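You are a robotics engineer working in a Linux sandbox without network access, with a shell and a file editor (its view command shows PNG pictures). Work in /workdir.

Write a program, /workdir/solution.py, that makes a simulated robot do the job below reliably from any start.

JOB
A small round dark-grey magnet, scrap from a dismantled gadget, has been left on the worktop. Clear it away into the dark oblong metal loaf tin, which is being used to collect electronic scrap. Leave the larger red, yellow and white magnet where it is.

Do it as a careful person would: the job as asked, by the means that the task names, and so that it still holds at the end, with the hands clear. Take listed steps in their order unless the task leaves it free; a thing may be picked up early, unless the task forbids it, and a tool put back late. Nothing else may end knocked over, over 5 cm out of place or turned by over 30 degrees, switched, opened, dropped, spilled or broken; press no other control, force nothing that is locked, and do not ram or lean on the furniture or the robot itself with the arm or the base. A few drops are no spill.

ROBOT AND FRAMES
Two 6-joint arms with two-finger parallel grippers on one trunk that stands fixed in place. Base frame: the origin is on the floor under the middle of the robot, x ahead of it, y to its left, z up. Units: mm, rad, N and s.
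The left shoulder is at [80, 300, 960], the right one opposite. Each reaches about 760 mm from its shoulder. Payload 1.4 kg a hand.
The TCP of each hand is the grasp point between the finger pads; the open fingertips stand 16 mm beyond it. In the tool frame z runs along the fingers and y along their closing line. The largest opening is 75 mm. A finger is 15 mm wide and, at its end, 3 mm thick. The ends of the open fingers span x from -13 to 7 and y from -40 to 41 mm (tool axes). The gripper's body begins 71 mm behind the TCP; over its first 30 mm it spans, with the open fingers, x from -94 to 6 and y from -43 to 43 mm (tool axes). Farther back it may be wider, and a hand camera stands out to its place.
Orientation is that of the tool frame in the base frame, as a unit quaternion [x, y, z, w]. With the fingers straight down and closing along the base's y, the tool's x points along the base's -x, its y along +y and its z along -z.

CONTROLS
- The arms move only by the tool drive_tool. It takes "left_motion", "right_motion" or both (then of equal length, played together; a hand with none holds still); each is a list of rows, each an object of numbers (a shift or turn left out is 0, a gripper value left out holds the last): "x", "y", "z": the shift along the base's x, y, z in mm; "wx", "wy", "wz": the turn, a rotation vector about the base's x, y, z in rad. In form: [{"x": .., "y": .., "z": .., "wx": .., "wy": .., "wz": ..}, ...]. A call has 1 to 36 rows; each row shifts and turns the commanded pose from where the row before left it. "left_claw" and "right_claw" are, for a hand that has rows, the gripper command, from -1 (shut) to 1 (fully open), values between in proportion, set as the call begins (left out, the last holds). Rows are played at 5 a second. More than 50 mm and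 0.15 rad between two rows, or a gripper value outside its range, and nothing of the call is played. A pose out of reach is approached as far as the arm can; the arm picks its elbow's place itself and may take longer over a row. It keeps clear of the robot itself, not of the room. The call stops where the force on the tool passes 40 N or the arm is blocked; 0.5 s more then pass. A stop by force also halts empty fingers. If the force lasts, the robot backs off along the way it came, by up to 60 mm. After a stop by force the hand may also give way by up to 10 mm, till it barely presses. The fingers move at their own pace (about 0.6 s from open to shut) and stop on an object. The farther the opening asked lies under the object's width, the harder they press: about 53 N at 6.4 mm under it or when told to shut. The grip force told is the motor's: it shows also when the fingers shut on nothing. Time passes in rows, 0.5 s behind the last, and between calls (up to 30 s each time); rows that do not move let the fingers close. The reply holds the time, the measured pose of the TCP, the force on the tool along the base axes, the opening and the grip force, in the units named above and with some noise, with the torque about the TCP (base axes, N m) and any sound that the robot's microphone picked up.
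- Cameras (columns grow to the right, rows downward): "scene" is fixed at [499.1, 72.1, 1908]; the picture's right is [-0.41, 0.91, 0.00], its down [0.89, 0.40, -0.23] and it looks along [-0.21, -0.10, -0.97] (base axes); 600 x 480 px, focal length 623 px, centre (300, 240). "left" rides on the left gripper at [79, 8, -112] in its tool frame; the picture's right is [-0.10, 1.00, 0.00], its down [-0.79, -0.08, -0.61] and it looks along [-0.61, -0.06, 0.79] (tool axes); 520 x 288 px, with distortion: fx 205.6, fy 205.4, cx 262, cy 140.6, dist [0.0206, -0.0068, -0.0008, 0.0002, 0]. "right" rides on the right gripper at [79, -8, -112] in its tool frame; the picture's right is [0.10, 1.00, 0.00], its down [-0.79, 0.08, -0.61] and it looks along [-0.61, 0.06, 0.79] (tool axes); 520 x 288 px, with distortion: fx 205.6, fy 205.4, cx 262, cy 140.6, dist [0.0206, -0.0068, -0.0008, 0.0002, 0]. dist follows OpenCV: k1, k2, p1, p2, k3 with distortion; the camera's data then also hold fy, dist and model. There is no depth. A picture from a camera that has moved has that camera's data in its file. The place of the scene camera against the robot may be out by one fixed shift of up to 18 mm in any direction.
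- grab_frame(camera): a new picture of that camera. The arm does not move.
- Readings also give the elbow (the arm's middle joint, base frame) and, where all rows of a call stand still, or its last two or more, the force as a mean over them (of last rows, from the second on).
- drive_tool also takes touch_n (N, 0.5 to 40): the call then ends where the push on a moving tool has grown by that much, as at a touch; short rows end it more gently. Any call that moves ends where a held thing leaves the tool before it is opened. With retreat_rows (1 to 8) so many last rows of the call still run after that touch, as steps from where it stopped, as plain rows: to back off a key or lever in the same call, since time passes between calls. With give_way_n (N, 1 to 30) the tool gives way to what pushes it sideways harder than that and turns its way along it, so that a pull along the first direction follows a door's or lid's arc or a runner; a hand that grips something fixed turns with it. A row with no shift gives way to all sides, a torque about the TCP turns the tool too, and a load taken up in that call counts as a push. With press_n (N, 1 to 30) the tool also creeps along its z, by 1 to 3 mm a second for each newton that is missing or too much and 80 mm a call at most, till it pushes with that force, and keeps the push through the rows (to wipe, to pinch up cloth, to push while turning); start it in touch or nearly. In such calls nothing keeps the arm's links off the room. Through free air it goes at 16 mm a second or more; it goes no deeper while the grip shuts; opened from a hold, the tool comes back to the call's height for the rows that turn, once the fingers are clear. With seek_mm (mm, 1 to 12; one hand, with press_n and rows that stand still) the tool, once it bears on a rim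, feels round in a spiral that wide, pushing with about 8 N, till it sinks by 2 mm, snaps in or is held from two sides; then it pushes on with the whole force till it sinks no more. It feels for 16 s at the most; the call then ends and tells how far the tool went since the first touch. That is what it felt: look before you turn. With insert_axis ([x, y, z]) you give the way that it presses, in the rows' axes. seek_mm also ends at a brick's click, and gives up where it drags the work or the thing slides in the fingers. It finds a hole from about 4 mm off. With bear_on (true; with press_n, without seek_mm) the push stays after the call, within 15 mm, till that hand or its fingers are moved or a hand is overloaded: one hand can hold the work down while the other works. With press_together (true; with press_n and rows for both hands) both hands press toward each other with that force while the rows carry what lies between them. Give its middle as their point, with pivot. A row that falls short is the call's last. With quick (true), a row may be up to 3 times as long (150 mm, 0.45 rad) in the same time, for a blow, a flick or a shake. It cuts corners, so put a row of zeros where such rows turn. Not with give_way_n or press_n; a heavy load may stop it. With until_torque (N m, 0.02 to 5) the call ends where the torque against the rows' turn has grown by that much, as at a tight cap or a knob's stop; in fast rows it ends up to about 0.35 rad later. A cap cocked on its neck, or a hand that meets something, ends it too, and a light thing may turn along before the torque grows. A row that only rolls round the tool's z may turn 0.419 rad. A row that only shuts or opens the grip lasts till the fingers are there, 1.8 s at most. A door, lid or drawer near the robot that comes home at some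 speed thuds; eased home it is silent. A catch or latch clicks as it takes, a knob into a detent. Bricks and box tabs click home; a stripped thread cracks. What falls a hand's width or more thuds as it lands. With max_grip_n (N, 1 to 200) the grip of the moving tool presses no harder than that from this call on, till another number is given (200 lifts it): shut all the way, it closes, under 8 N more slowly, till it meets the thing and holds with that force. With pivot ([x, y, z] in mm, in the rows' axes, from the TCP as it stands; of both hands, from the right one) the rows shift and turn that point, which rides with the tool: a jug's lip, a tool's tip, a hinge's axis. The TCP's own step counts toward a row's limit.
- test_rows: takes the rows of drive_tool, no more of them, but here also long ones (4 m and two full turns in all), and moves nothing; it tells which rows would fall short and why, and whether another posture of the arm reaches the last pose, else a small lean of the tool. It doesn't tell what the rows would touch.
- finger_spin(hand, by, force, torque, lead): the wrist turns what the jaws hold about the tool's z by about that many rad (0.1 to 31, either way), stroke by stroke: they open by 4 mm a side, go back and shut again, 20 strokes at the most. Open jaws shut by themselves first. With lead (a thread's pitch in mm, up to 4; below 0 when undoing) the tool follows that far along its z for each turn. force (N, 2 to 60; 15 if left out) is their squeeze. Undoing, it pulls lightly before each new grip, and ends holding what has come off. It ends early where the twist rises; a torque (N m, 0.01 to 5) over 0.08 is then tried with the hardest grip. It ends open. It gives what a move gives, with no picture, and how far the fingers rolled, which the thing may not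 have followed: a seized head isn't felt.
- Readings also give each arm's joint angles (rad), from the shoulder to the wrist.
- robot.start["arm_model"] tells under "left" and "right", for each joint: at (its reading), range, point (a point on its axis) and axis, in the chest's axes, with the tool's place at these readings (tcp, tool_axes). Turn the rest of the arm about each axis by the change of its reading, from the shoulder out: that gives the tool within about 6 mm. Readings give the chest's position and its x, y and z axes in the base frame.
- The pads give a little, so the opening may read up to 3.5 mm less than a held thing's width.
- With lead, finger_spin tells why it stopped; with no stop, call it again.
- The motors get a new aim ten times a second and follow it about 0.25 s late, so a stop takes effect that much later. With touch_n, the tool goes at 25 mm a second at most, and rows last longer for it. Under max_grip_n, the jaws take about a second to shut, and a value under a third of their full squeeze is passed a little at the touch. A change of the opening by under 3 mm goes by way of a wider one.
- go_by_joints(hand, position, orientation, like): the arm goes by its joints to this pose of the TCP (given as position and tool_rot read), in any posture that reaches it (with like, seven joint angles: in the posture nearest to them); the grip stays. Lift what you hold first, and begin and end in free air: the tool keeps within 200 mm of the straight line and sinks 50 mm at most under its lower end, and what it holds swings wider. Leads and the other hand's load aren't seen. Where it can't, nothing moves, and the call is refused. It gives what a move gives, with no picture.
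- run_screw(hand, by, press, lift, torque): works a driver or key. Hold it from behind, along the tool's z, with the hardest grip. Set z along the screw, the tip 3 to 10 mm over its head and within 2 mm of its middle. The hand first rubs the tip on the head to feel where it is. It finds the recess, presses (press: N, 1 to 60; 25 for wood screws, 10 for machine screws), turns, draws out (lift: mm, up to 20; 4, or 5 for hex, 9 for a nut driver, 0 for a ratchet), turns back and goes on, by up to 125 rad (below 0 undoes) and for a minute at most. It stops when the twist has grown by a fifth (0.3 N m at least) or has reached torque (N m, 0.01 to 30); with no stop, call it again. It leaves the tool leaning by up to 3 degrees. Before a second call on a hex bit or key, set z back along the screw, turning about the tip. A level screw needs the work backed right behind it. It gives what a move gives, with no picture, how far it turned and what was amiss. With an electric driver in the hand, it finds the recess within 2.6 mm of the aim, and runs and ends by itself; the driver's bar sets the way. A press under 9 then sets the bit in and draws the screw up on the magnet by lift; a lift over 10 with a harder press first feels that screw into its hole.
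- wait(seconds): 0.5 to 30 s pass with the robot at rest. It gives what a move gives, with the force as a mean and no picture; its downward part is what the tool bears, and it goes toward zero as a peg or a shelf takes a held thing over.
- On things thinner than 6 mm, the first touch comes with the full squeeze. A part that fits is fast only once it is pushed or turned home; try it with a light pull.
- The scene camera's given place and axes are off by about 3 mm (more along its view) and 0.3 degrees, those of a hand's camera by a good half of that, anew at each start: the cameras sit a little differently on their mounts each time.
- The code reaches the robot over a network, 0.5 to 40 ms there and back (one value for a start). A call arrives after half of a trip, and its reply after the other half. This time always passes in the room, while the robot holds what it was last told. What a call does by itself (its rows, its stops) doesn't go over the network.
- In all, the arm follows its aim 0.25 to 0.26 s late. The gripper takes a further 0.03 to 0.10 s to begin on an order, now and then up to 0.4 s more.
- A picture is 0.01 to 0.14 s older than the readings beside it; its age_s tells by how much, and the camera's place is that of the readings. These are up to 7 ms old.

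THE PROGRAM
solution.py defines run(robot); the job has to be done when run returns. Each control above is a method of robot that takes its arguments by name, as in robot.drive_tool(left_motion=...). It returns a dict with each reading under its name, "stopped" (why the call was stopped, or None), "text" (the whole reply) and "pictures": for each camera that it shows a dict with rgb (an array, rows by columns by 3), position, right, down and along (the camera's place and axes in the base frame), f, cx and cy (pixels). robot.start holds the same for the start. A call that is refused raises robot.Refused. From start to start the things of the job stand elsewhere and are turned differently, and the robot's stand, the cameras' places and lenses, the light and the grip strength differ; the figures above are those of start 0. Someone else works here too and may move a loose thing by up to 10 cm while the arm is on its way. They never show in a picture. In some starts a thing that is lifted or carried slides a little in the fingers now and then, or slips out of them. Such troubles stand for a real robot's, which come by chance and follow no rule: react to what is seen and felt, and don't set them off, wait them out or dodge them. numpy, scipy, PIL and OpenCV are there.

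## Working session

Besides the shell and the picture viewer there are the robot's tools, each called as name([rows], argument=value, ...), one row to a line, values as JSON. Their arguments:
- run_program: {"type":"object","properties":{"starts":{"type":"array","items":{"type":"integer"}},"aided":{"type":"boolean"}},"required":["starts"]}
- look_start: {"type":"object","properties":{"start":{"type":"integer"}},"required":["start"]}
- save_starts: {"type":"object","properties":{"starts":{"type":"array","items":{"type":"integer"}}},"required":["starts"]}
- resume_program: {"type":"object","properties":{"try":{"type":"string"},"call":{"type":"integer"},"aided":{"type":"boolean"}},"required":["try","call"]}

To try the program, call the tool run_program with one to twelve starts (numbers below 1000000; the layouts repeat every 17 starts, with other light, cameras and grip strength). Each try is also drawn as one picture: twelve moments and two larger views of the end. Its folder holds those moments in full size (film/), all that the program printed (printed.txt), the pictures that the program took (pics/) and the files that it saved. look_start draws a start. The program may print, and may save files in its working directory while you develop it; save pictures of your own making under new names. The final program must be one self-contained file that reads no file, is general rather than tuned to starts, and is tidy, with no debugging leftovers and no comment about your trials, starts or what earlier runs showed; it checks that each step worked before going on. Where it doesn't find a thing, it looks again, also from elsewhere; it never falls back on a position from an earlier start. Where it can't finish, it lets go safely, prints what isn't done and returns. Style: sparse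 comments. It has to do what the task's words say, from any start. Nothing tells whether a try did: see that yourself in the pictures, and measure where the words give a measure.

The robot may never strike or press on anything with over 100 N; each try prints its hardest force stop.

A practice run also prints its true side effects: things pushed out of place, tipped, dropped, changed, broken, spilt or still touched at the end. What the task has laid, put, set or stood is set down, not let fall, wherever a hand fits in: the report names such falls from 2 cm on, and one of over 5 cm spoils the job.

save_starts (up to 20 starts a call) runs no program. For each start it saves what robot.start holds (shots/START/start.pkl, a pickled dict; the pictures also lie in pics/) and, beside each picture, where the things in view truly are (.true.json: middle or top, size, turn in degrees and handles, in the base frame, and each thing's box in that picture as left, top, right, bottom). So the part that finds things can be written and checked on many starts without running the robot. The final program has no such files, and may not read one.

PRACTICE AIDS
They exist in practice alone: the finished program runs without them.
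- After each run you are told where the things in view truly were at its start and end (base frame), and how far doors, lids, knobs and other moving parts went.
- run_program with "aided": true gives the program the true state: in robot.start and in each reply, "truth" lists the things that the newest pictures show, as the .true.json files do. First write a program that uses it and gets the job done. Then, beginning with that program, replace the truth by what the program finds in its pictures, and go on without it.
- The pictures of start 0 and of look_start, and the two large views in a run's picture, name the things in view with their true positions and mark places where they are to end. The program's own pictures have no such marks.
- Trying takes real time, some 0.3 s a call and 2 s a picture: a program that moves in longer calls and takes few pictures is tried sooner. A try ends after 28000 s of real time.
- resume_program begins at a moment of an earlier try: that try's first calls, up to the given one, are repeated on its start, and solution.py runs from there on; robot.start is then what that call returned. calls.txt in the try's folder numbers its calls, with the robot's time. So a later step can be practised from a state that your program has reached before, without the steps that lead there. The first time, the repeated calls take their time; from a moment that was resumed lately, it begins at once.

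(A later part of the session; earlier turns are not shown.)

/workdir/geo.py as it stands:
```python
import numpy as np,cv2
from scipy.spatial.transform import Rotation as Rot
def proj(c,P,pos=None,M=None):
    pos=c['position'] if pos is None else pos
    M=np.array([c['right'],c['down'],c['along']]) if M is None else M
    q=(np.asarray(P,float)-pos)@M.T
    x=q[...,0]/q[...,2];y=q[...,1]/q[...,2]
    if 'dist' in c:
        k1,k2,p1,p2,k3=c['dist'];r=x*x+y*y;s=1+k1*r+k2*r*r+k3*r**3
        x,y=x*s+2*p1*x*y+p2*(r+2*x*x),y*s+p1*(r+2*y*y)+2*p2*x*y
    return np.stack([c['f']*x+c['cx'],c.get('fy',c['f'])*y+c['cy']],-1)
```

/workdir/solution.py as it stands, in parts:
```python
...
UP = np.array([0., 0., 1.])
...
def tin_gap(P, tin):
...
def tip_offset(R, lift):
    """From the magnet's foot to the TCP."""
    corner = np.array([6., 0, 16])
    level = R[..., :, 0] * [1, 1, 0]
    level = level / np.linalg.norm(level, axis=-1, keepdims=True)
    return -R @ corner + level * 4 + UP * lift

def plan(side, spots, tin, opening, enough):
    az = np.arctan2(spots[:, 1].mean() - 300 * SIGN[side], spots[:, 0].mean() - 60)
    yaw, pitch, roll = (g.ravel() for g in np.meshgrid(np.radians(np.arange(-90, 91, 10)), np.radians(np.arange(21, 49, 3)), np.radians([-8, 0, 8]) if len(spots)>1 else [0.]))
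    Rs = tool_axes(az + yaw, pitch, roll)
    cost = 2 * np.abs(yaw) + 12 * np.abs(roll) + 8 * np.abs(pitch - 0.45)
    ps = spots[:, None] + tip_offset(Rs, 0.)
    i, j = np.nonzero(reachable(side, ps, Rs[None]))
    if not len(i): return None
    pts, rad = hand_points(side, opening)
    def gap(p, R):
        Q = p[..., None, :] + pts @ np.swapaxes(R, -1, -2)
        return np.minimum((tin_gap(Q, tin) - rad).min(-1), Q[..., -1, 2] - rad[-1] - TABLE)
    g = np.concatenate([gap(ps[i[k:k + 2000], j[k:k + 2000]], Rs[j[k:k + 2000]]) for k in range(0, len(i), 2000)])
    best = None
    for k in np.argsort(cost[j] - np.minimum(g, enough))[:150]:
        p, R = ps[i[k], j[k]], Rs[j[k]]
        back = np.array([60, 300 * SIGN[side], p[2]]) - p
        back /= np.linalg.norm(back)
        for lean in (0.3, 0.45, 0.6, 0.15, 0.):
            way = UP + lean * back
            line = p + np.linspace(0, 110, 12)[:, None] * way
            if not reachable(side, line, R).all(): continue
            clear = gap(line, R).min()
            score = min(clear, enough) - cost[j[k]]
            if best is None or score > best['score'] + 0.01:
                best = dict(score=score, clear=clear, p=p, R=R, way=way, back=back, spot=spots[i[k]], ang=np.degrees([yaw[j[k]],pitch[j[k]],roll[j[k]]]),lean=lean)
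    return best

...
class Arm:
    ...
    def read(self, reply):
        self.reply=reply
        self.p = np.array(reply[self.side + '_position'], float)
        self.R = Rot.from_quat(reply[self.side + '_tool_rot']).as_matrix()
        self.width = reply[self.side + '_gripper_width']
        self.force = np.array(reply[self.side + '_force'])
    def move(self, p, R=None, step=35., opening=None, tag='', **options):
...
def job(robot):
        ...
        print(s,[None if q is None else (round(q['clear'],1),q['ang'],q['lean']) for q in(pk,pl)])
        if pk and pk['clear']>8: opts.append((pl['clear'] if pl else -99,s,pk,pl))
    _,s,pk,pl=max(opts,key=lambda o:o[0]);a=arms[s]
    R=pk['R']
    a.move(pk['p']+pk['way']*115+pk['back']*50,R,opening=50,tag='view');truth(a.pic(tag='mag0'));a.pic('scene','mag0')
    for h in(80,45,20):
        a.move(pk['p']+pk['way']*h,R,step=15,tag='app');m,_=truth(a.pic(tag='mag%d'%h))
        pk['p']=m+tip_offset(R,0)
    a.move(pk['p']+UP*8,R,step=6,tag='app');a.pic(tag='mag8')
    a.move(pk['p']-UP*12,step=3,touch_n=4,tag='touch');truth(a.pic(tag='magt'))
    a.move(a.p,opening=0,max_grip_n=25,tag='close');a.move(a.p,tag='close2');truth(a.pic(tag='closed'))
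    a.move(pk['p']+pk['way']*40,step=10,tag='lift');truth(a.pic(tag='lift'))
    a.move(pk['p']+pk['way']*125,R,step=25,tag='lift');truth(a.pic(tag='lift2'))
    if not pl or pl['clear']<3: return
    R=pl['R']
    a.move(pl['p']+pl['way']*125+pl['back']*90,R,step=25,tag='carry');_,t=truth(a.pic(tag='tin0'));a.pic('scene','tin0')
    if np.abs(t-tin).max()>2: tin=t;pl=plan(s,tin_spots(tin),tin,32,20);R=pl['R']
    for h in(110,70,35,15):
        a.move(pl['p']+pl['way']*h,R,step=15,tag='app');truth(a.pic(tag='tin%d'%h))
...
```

View /workdir/m0.png

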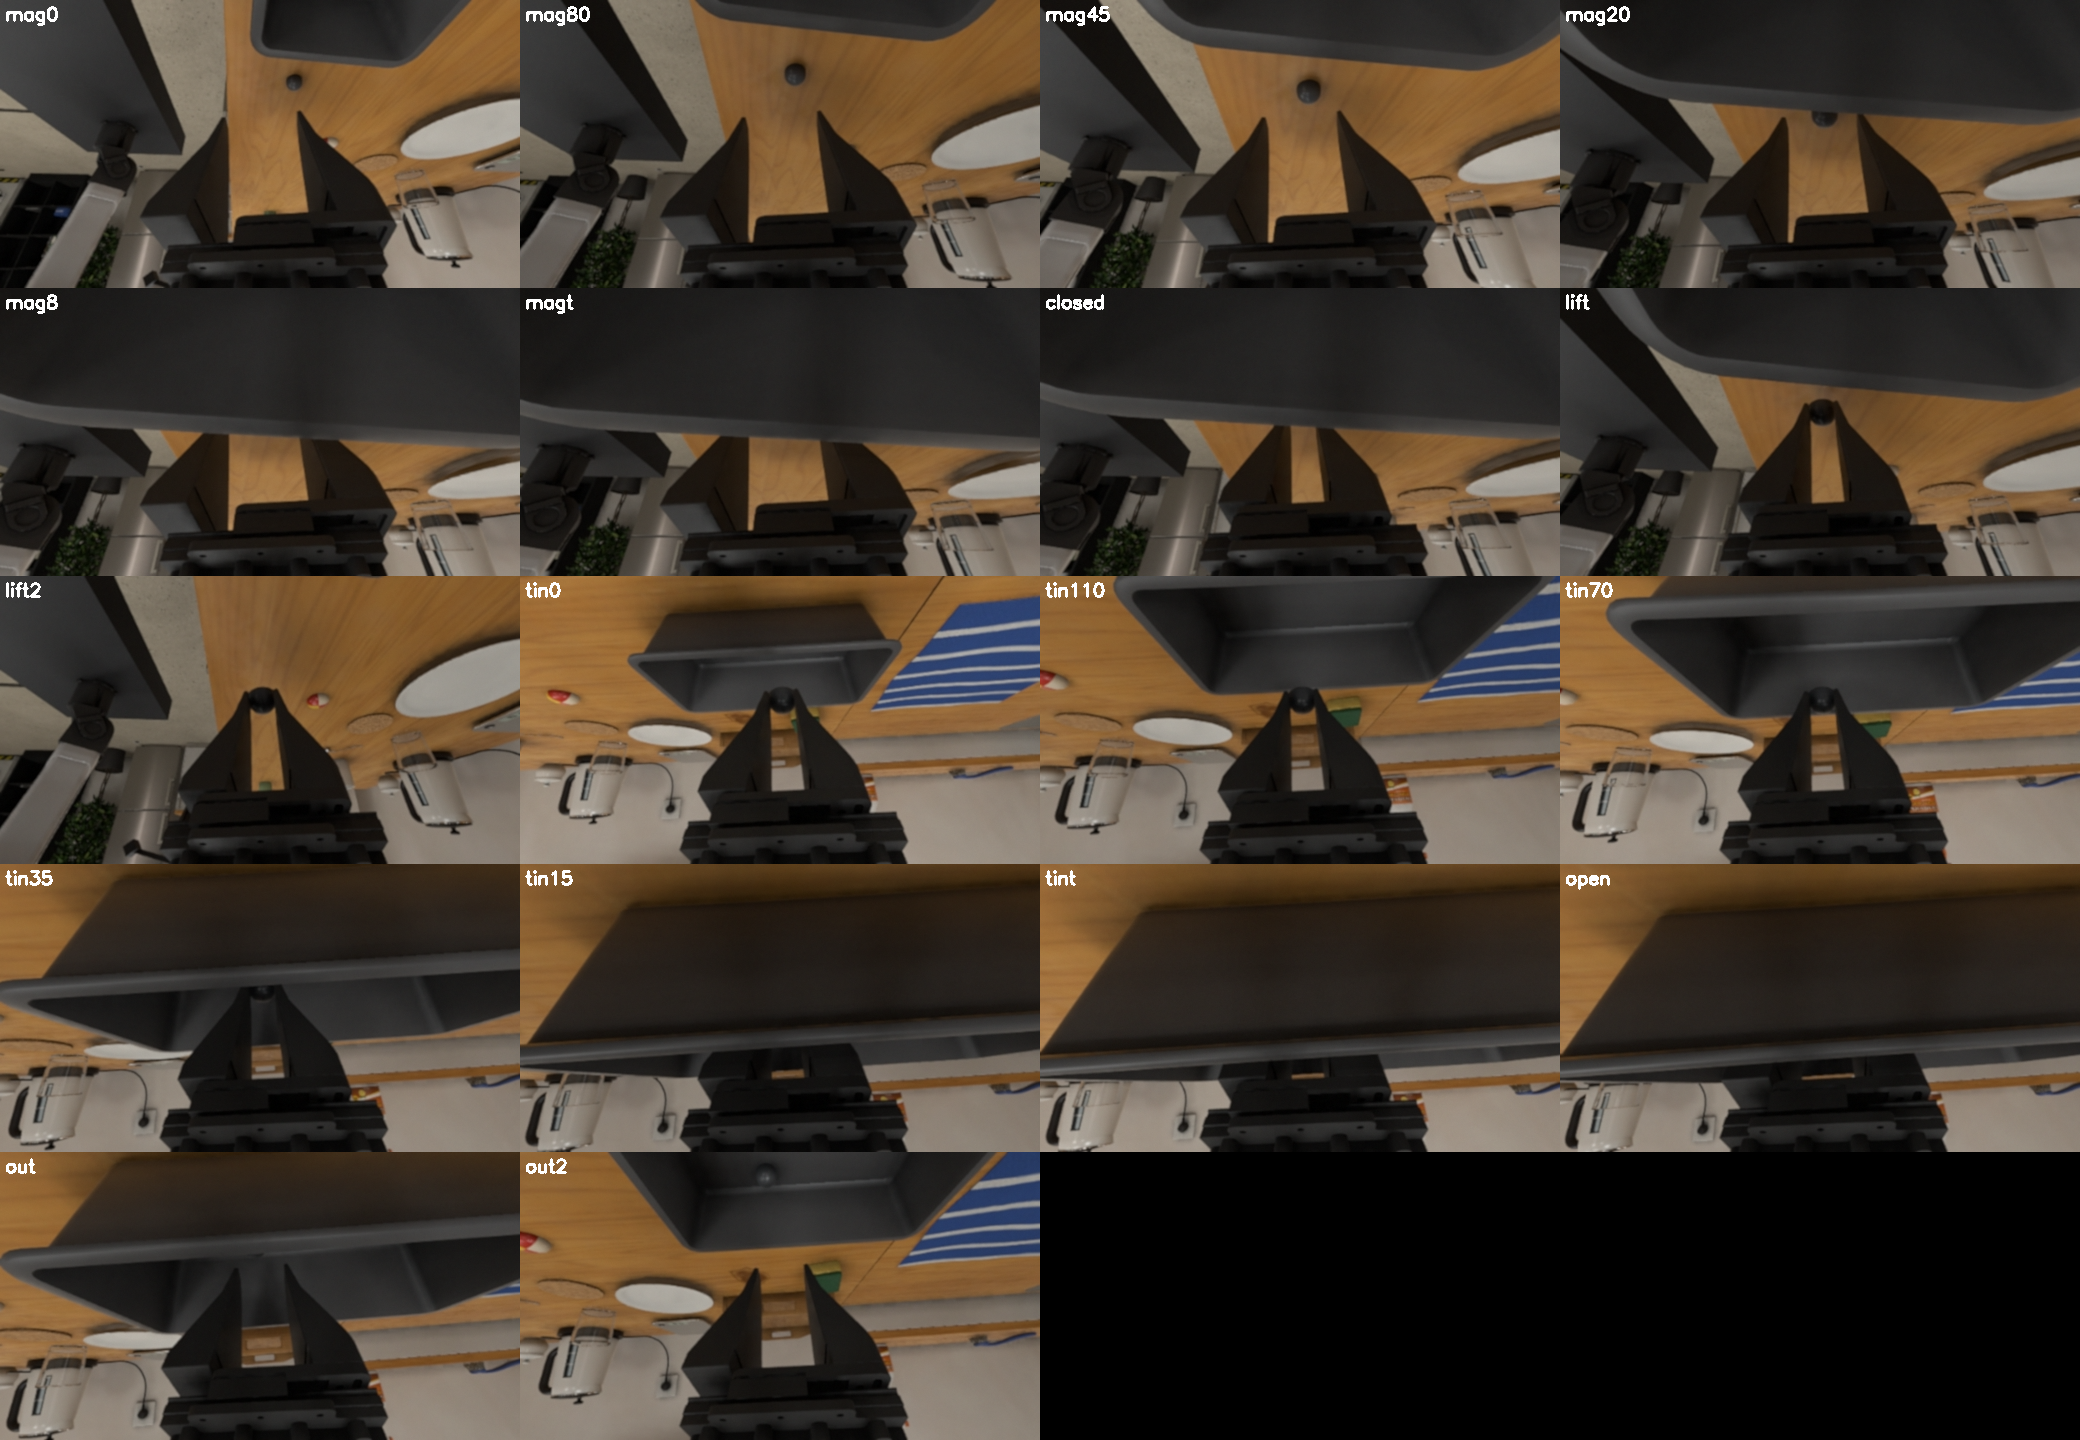

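View /workdir/m1.png

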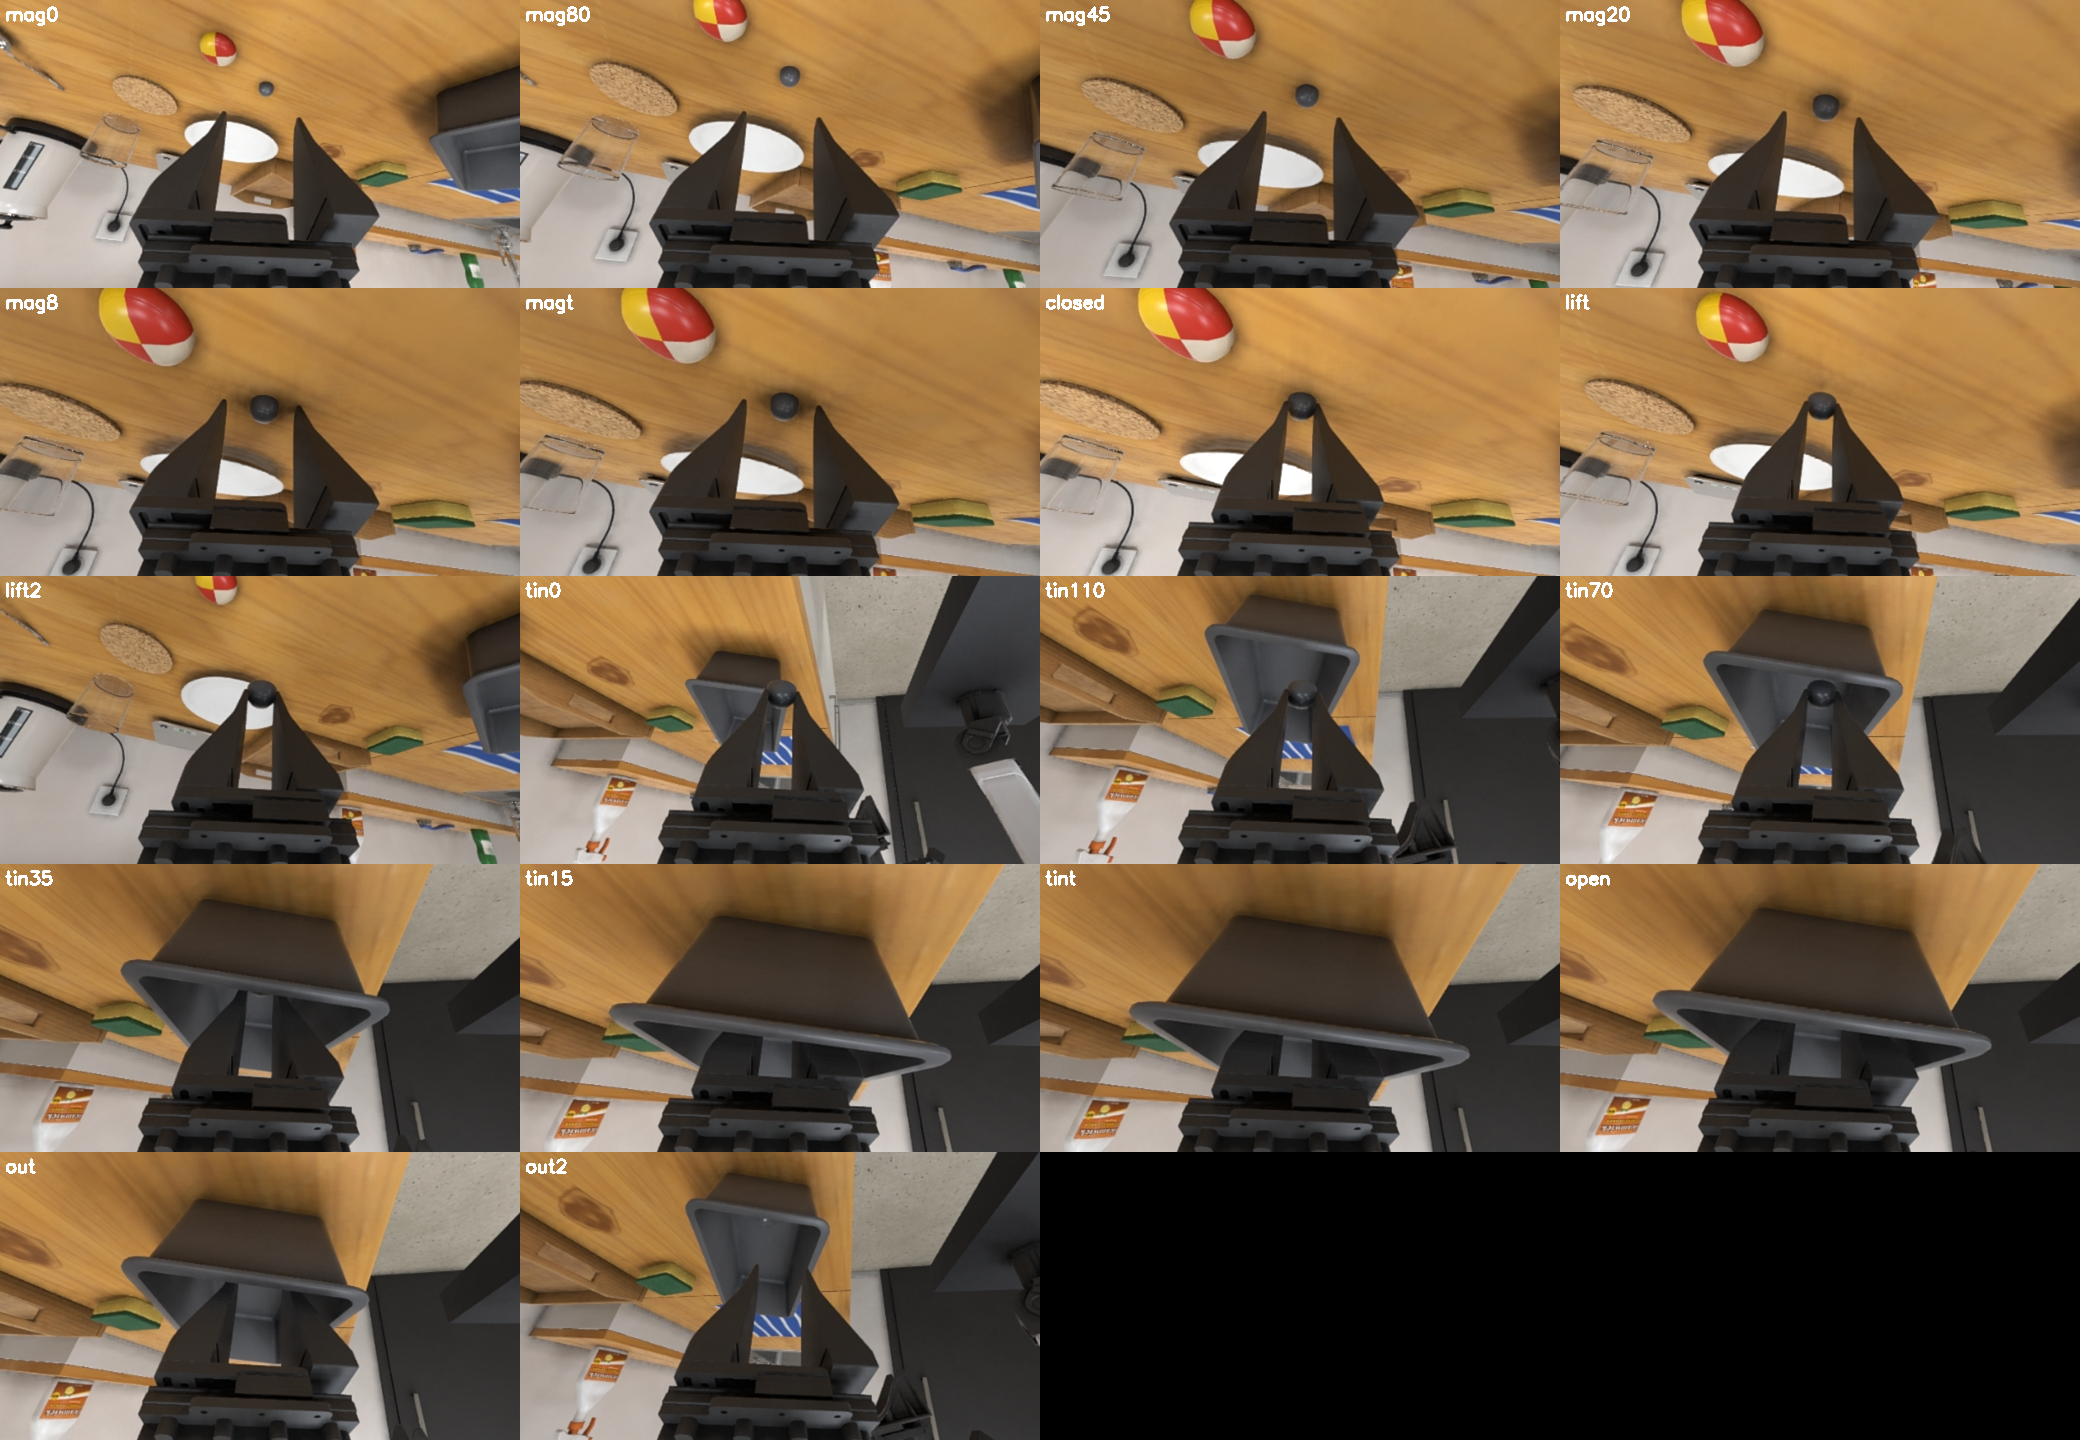

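View /workdir/m2.png

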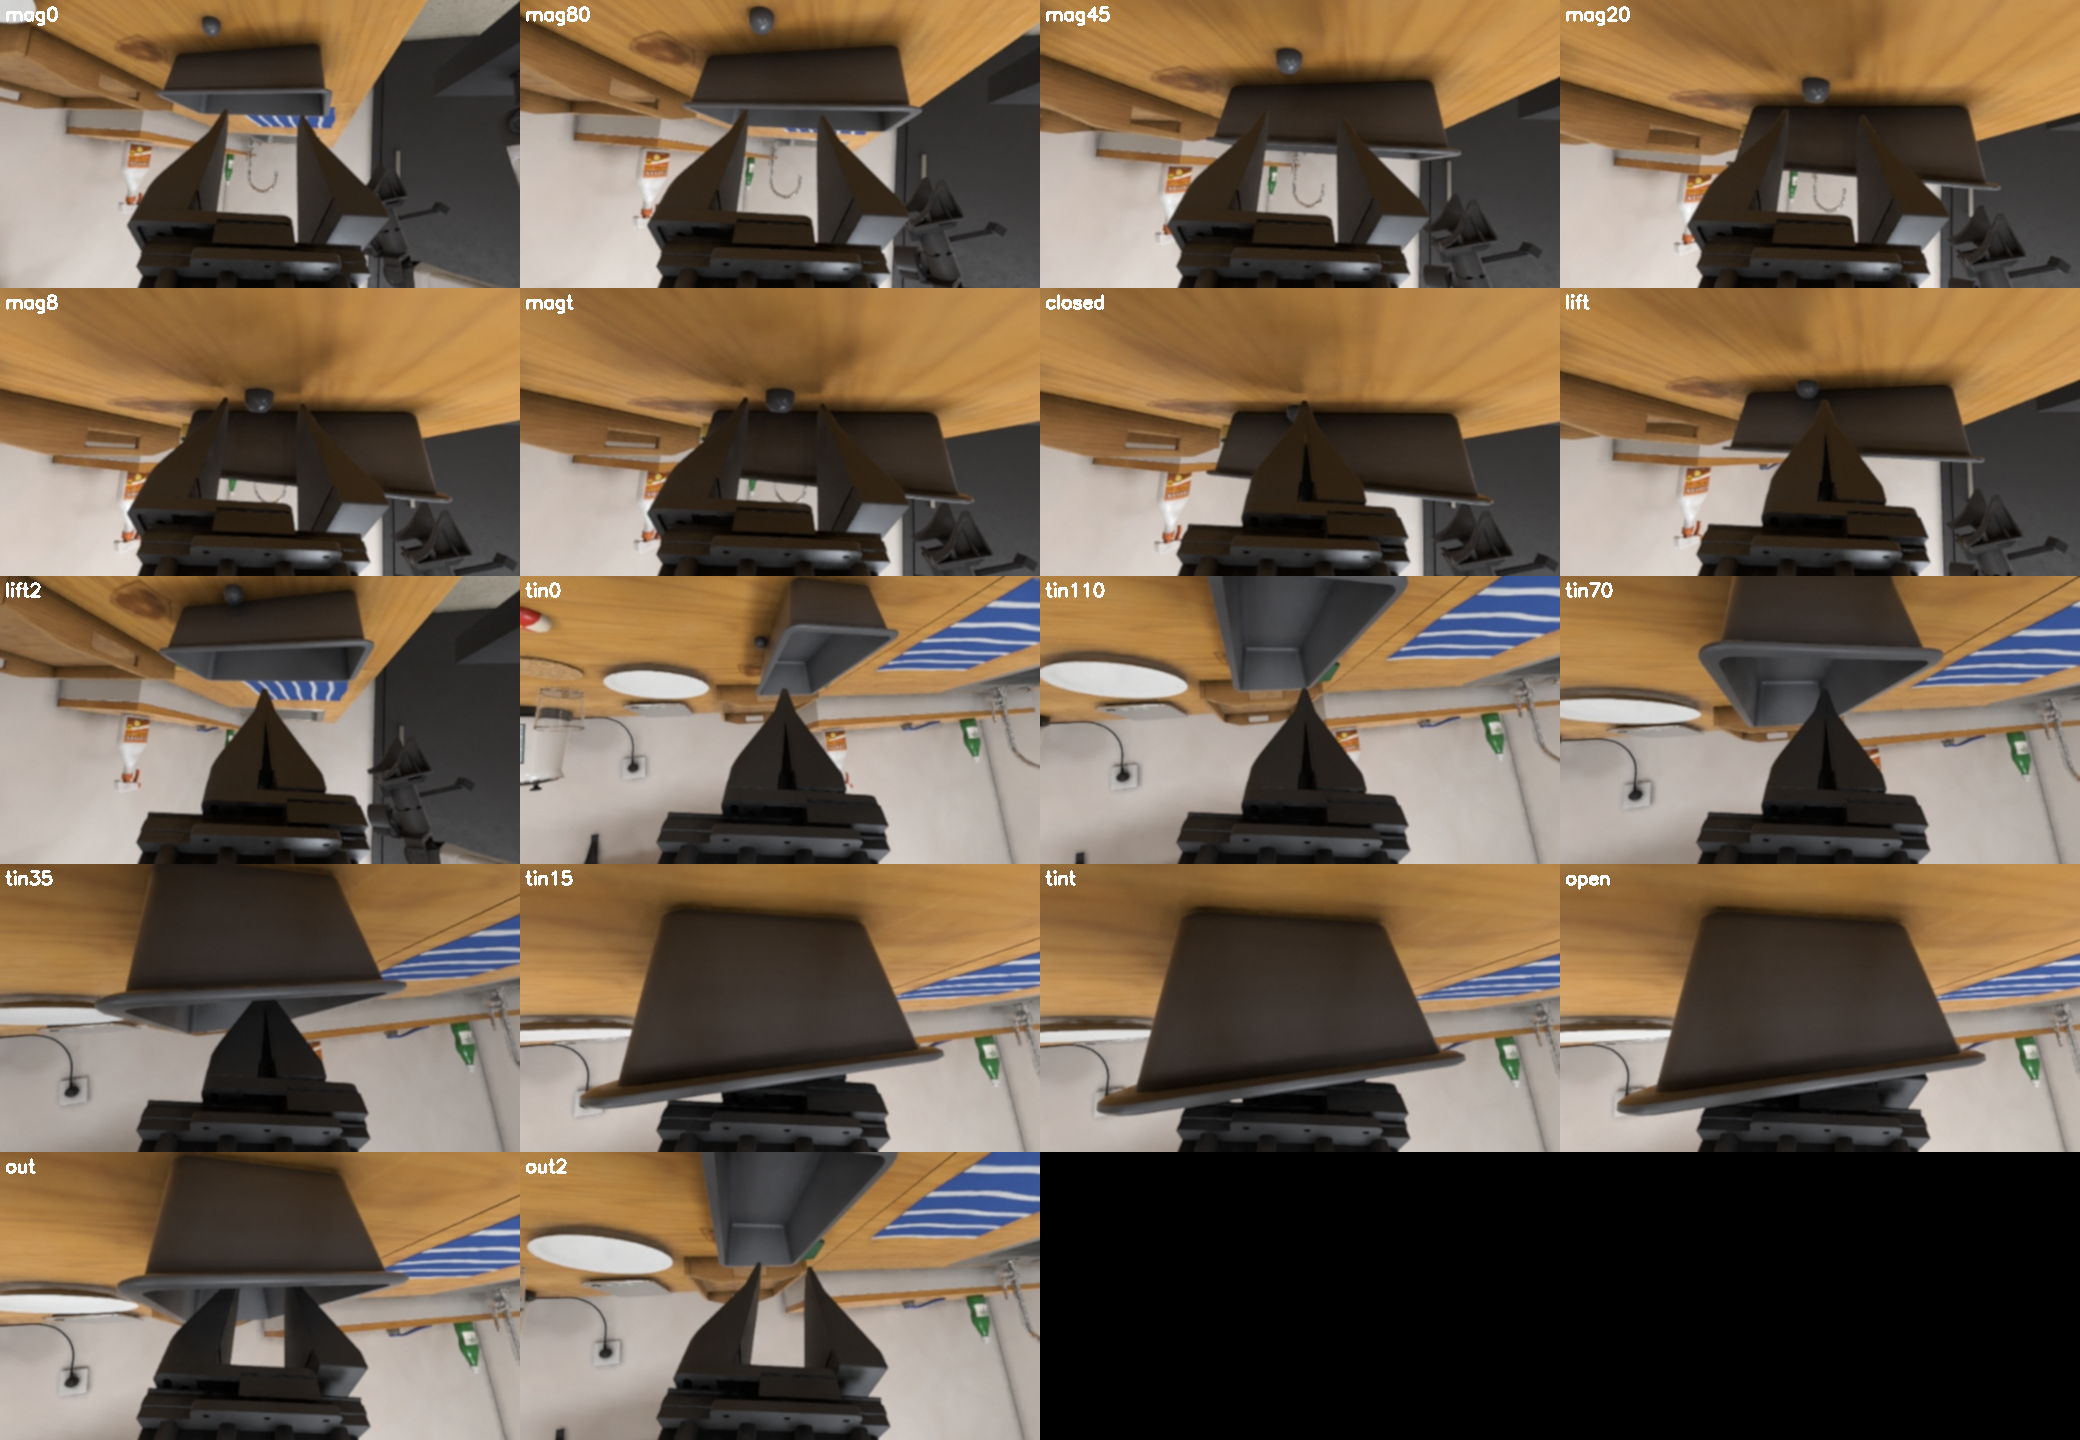

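```bash
cd /workdir; python3 - <<'E'
import pickle,cv2,numpy as np
from geo import *
rows=[]
for s,cs in((0,{'mag0':(294,82),'mag80':(275,74),'mag45':(268,91),'mag20':(264,115),'out2':(247,25)}),(1,{'mag0':(266,89),'mag80':(270,76),'mag45':(267,96),'mag20':(266,107),'magt':(265,118)}),(13,{'mag0':(212,26),'mag80':(242,21),'mag45':(249,61),'mag20':(256,90),'magt':(260,112)})):
    L=pickle.load(open(f'runs/003_start{s}/log.pkl','rb'));row=[];row2=[]
    for t,side,r in L:
        if t in cs and side in r.get('pictures',{}):
            im=np.pad(r['pictures'][side]['rgb'],((20,20),(20,20),(0,0)));u,v=cs[t]
            c=cv2.resize(im[v:v+40,u:u+40,::-1],(240,240),interpolation=cv2.INTER_CUBIC);row.append(c)
            if t=='mag45': print(im[v+20,u:u+40].T)
    rows.append(np.hstack(row))
cv2.imwrite('m0.png',np.vstack(rows))
T=[]
for h in('left','right'):
    row=[]
    for s in (0,1,2,3,5,7,10,13):
        im=pickle.load(open(f'shots/{s}/start.pkl','rb'))['pictures'][h]['rgb']
        row.append(cv2.resize(im[100:140,195:330,::-1],None,fx=4,fy=4,interpolation=cv2.INTER_CUBIC))
    T.append(np.vstack(row))
cv2.imwrite('m1.png',np.hstack(T))
E
```

```text
[[122 122 121 119 117 115 113 106  85  61  48  44  44  47  51  55  55  52
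   48  47  45  43  42  41  41  39  38  38  37  36  37  41  61  81  91  92
   94  95  99 103]
 [ 89  89  89  89  87  87  87  82  67  49  40  39  40  43  46  51  51  49
   45  45  42  40  38  37  38  36  35  34  32  30  30  31  46  62  69  68
   69  69  73  76]
 [ 51  54  56  57  57  58  61  60  49  37  33  34  37  41  45  49  49  46
   43  42  40  39  36  35  34  32  31  29  26  24  22  21  32  45  48  46
   46  45  47  48]]
[[148 144 141 137 130 125 122 115  94  71  65  64  67  75  89  93  85  83
   82  76  69  72  79  76  67  68  62  61  60  59  66  92 120 130 136 142
  146 148 150 152]
 [104 101  99  95  89  86  87  86  74  60  60  62  66  74  88  93  85  84
   82  76  70  72  80  77  68  68  61  59  56  52  54  71  90  94  97 100
  103 104 106 108]
 [ 52  50  50  48  44  43  46  53  54  52  57  61  67  76  91  96  88  86
   85  79  72  75  82  79  69  67  61  58  55  49  43  49  56  52  51  53
   55  56  56  57]]
[[150 148 144 140 136 133 119  95  73  64  65  66  66  69  70  76  84  92
   94  87  82  82  86  92  94  85  76  73  71  72  74  79  93 112 127 136
  138 143 146 148]
 [104 102 100  97  95  94  88  73  60  57  60  62  64  67  69  74  83  93
   95  89  83  84  88  95  95  85  76  72  69  70  69  68  74  83  91  94
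   95  99 102 104]
 [ 52  51  50  48  48  53  56  52  49  52  58  60  63  67  69  76  86  96
   98  91  85  86  91  97  98  88  79  75  71  71  68  61  56  53  50  48
   45  48  49  50]]
```

View /workdir/m0.png

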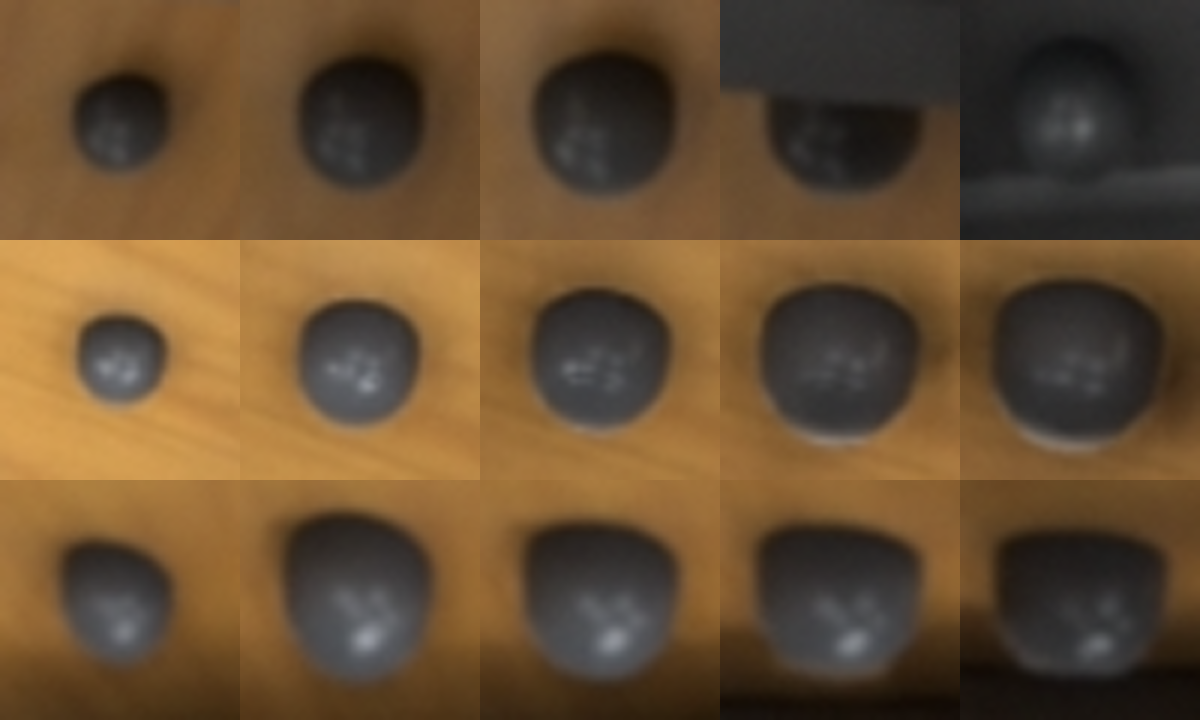

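View /workdir/m1.png

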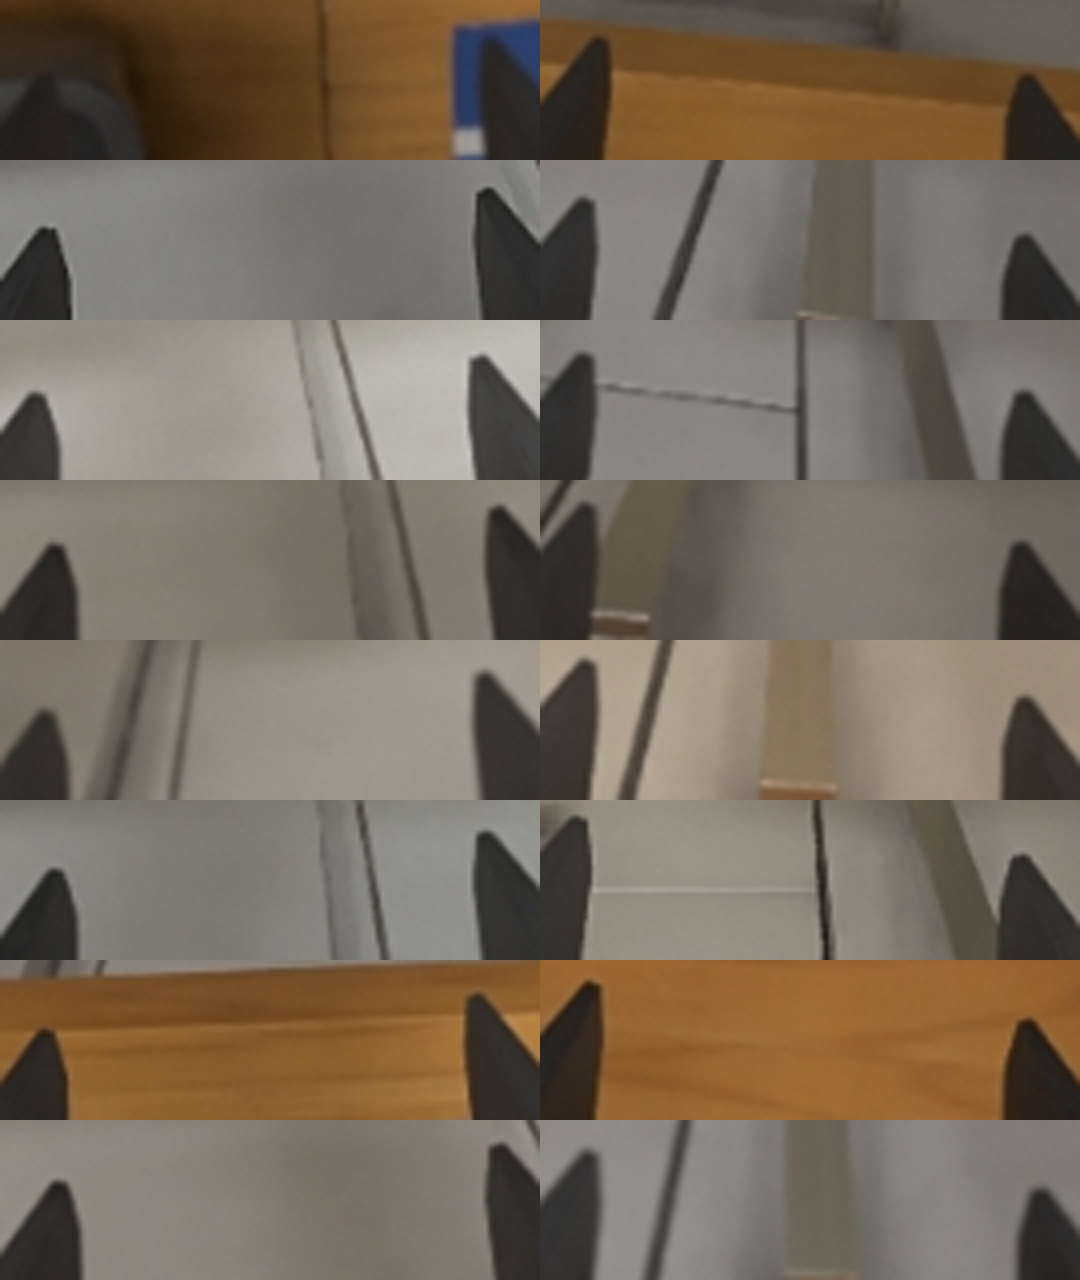

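```bash
cd /workdir; python3 - <<'E'
s=open('solution.py').read()
s=s.replace("LOG=[]\n","LOG=[]\n_f=open('out.txt','w')\ndef print(*a): _f.write(' '.join(map(str,a))+'\\n');_f.flush()\n")
s=s.replace("a.move(a.p,opening=0,max_grip_n=25,tag='close');a.move(a.p,tag='close2')","a.move(a.p,opening=0,max_grip_n=5,tag='close');a.move(a.p,tag='close1');a.move(a.p,opening=0,max_grip_n=25,tag='close2')")
s=s.replace("return -R @ corner + level * 4 + UP * lift","return -R @ corner + level * 1 + UP * lift")
s=s.replace("score = min(clear, enough) - cost[j[k]]","score = min(clear, enough) - cost[j[k]]\n            if len(spots)==1 and tin_gap(np.linspace(p+R@[79,0,-112],spots[0],20),tin).min()<2: score-=10")
s=s.replace("a.move(pk['p']+UP*8,R,step=6,tag='app')","a.move(pk['p']+UP*11,R,step=6,tag='app')")
open('solution.py','w').write(s)
E
cp solution.py aided1.py
```

```text
(no output)
```

run_program(starts=[2,3,5,7,8,10,14,16], aided=true)

```text
start 2: the program ran to its end; ended at 46 s after 48 calls; force stops 0; side effects: none; picture: runs/004_start2/film.png
truly, at the start (base frame, mm): fridge magnet middle [621.0, -175.0, 916.0], turned 103.0 degrees; loaf tin middle [532.0, 103.0, 945.0], turned 78.0 degrees; fridge magnet middle [600.0, -230.0, 916.0], turned -180.0 degrees; dish cloth middle [599.0, 509.0, 911.0]; left top drawer middle [622.0, -585.0, 761.0], slid to 0.0 (shut 0.0, open 420.0)
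truly, at the end (base frame, mm): fridge magnet middle [535.0, 64.0, 920.0], turned 88.0 degrees; loaf tin middle [532.0, 103.0, 945.0], turned 78.0 degrees; dish cloth middle [599.0, 509.0, 911.0]; fridge magnet middle [600.0, -230.0, 916.0], turned -180.0 degrees
truly, parts that move: left top drawer slides from 0 (shut) to 420 (open) mm: 0 at the start, 0 to 0 on the way, 0 at the end

start 3: the program ran to its end; ended at 48 s after 48 calls; force stops 0; side effects: none; picture: runs/004_start3/film.png
truly, at the start (base frame, mm): fridge magnet middle [529.0, -52.0, 916.0], turned -175.0 degrees; loaf tin middle [485.0, 127.0, 945.0], turned -108.0 degrees; fridge magnet middle [550.0, -280.0, 916.0], turned -180.0 degrees; dish cloth middle [549.0, 459.0, 911.0]; sponge middle [710.0, 160.0, 926.0]; coaster middle [710.0, -370.0, 913.0], turned -180.0 degrees
truly, at the end (base frame, mm): fridge magnet middle [494.0, 78.0, 920.0], turned 93.0 degrees; loaf tin middle [482.0, 126.0, 945.0], turned -108.0 degrees; dish cloth middle [549.0, 459.0, 911.0]; fridge magnet middle [550.0, -280.0, 916.0], turned -180.0 degrees

start 5: the program ran to its end; ended at 47 s after 48 calls; force stops 0; side effects: none; picture: runs/004_start5/film.png
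truly, at the start (base frame, mm): fridge magnet middle [592.0, -130.0, 916.0], turned 124.0 degrees; loaf tin middle [459.0, 174.0, 945.0], turned 20.0 degrees; fridge magnet middle [550.0, -230.0, 916.0], turned -180.0 degrees; dish cloth middle [549.0, 509.0, 911.0]; coaster middle [710.0, -320.0, 913.0], turned -180.0 degrees
truly, at the end (base frame, mm): fridge magnet middle [402.0, 163.0, 920.0], turned 126.0 degrees; loaf tin middle [459.0, 174.0, 945.0], turned 20.0 degrees; dish cloth middle [549.0, 509.0, 911.0]; fridge magnet middle [550.0, -230.0, 916.0], turned -180.0 degrees
truly, parts that move: kitchen scale tare button slides from 0 (shut) to 2 (open) mm: -0 at the start, -0 to -0 on the way, -0 at the end

start 7: the program ran to its end; ended at 45 s after 48 calls; force stops 0; side effects: none; picture: runs/004_start7/film.png
truly, at the start (base frame, mm): fridge magnet middle [460.0, -119.0, 916.0], turned -177.0 degrees; loaf tin middle [593.0, 35.0, 945.0], turned 99.0 degrees; fridge magnet middle [600.0, -230.0, 916.0], turned -180.0 degrees; dish cloth middle [599.0, 509.0, 911.0]; left top drawer middle [622.0, -585.0, 761.0], slid to 0.0 (shut 0.0, open 420.0)
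truly, at the end (base frame, mm): fridge magnet middle [493.0, -168.0, 916.0], turned -148.0 degrees; loaf tin middle [593.0, 35.0, 945.0], turned 99.0 degrees; dish cloth middle [599.0, 509.0, 911.0]; fridge magnet middle [600.0, -230.0, 916.0], turned -180.0 degrees
truly, parts that move: left top drawer slides from 0 (shut) to 420 (open) mm: 0 at the start, 0 to 0 on the way, 0 at the end

start 8: the program ran to its end; ended at 45 s after 48 calls; force stops 0; side effects: none; picture: runs/004_start8/film.png
truly, at the start (base frame, mm): fridge magnet middle [412.0, -200.0, 916.0], turned 46.0 degrees; loaf tin middle [574.0, 15.0, 945.0], turned 2.0 degrees; dish cloth middle [499.0, 459.0, 911.0]; fridge magnet middle [500.0, -280.0, 916.0], turned -180.0 degrees; sponge middle [660.0, 160.0, 926.0]; left top drawer middle [522.0, -635.0, 761.0], slid to 0.0 (shut 0.0, open 420.0)
truly, at the end (base frame, mm): fridge magnet middle [527.0, 14.0, 920.0], turned 12.0 degrees; loaf tin middle [574.0, 15.0, 945.0], turned 2.0 degrees; dish cloth middle [499.0, 459.0, 911.0]; fridge magnet middle [500.0, -280.0, 916.0], turned -180.0 degrees; teaspoon middle [660.0, -530.0, 917.0], turned -165.0 degrees; coaster middle [660.0, -370.0, 913.0], turned -180.0 degrees; left top drawer middle [522.0, -635.0, 761.0], slid to 0.0 (shut 0.0, open 420.0)
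truly, parts that move: left top drawer slides from 0 (shut) to 420 (open) mm: 0 at the start, 0 to 0 on the way, 0 at the end

start 10: the program ran to its end; ended at 45 s after 48 calls; force stops 0; side effects: none; picture: runs/004_start10/film.png
truly, at the start (base frame, mm): fridge magnet middle [478.0, 22.0, 916.0], turned 112.0 degrees; loaf tin middle [400.0, 238.0, 945.0], turned 0.0 degrees; fridge magnet middle [500.0, -180.0, 916.0], turned -180.0 degrees; dish cloth middle [499.0, 559.0, 911.0]; coaster middle [660.0, -270.0, 913.0], turned -180.0 degrees; left top drawer middle [522.0, -535.0, 761.0], slid to 0.0 (shut 0.0, open 420.0)
truly, at the end (base frame, mm): fridge magnet middle [486.0, 15.0, 916.0], turned 110.0 degrees; loaf tin middle [400.0, 238.0, 945.0], turned 0.0 degrees; dish cloth middle [499.0, 559.0, 911.0]; fridge magnet middle [500.0, -180.0, 916.0], turned -180.0 degrees; teaspoon middle [660.0, -430.0, 917.0], turned -165.0 degrees; left top drawer middle [522.0, -535.0, 761.0], slid to 0.0 (shut 0.0, open 420.0)
truly, parts that move: left top drawer slides from 0 (shut) to 420 (open) mm: 0 at the start, 0 to 0 on the way, 0 at the end

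start 14: the program ran to its end; ended at 48 s after 48 calls; force stops 0; side effects: none; picture: runs/004_start14/film.png
truly, at the start (base frame, mm): fridge magnet middle [630.0, -77.0, 916.0], turned -117.0 degrees; loaf tin middle [465.0, 159.0, 945.0], turned 85.0 degrees; fridge magnet middle [550.0, -280.0, 916.0], turned -180.0 degrees; dish cloth middle [549.0, 459.0, 911.0]; sponge middle [710.0, 160.0, 926.0]; coaster middle [710.0, -370.0, 913.0], turned -180.0 degrees
truly, at the end (base frame, mm): fridge magnet middle [630.0, -77.0, 916.0], turned -117.0 degrees; loaf tin middle [465.0, 159.0, 945.0], turned 85.0 degrees; dish cloth middle [549.0, 459.0, 911.0]; fridge magnet middle [550.0, -280.0, 916.0], turned -180.0 degrees
truly, parts that move: kitchen scale tare button slides from 0 (shut) to 2 (open) mm: -0 at the start, -0 to -0 on the way, -0 at the end

start 16: the program ran to its end; ended at 49 s after 48 calls; force stops 0; side effects: loaf tin was pushed out of place; loaf tin is still touched; picture: runs/004_start16/film.png
truly, at the start (base frame, mm): fridge magnet middle [627.0, -52.0, 916.0], turned -107.0 degrees; loaf tin middle [466.0, 66.0, 945.0], turned -58.0 degrees; fridge magnet middle [550.0, -280.0, 916.0], turned -180.0 degrees; dish cloth middle [549.0, 459.0, 911.0]; sponge middle [710.0, 160.0, 926.0]; coaster middle [710.0, -370.0, 913.0], turned -180.0 degrees
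truly, at the end (base frame, mm): fridge magnet middle [625.0, -50.0, 916.0], turned -107.0 degrees; loaf tin middle [234.0, 99.0, 886.0], turned -54.0 degrees; dish cloth middle [549.0, 459.0, 911.0]; fridge magnet middle [550.0, -280.0, 916.0], turned -180.0 degrees
```

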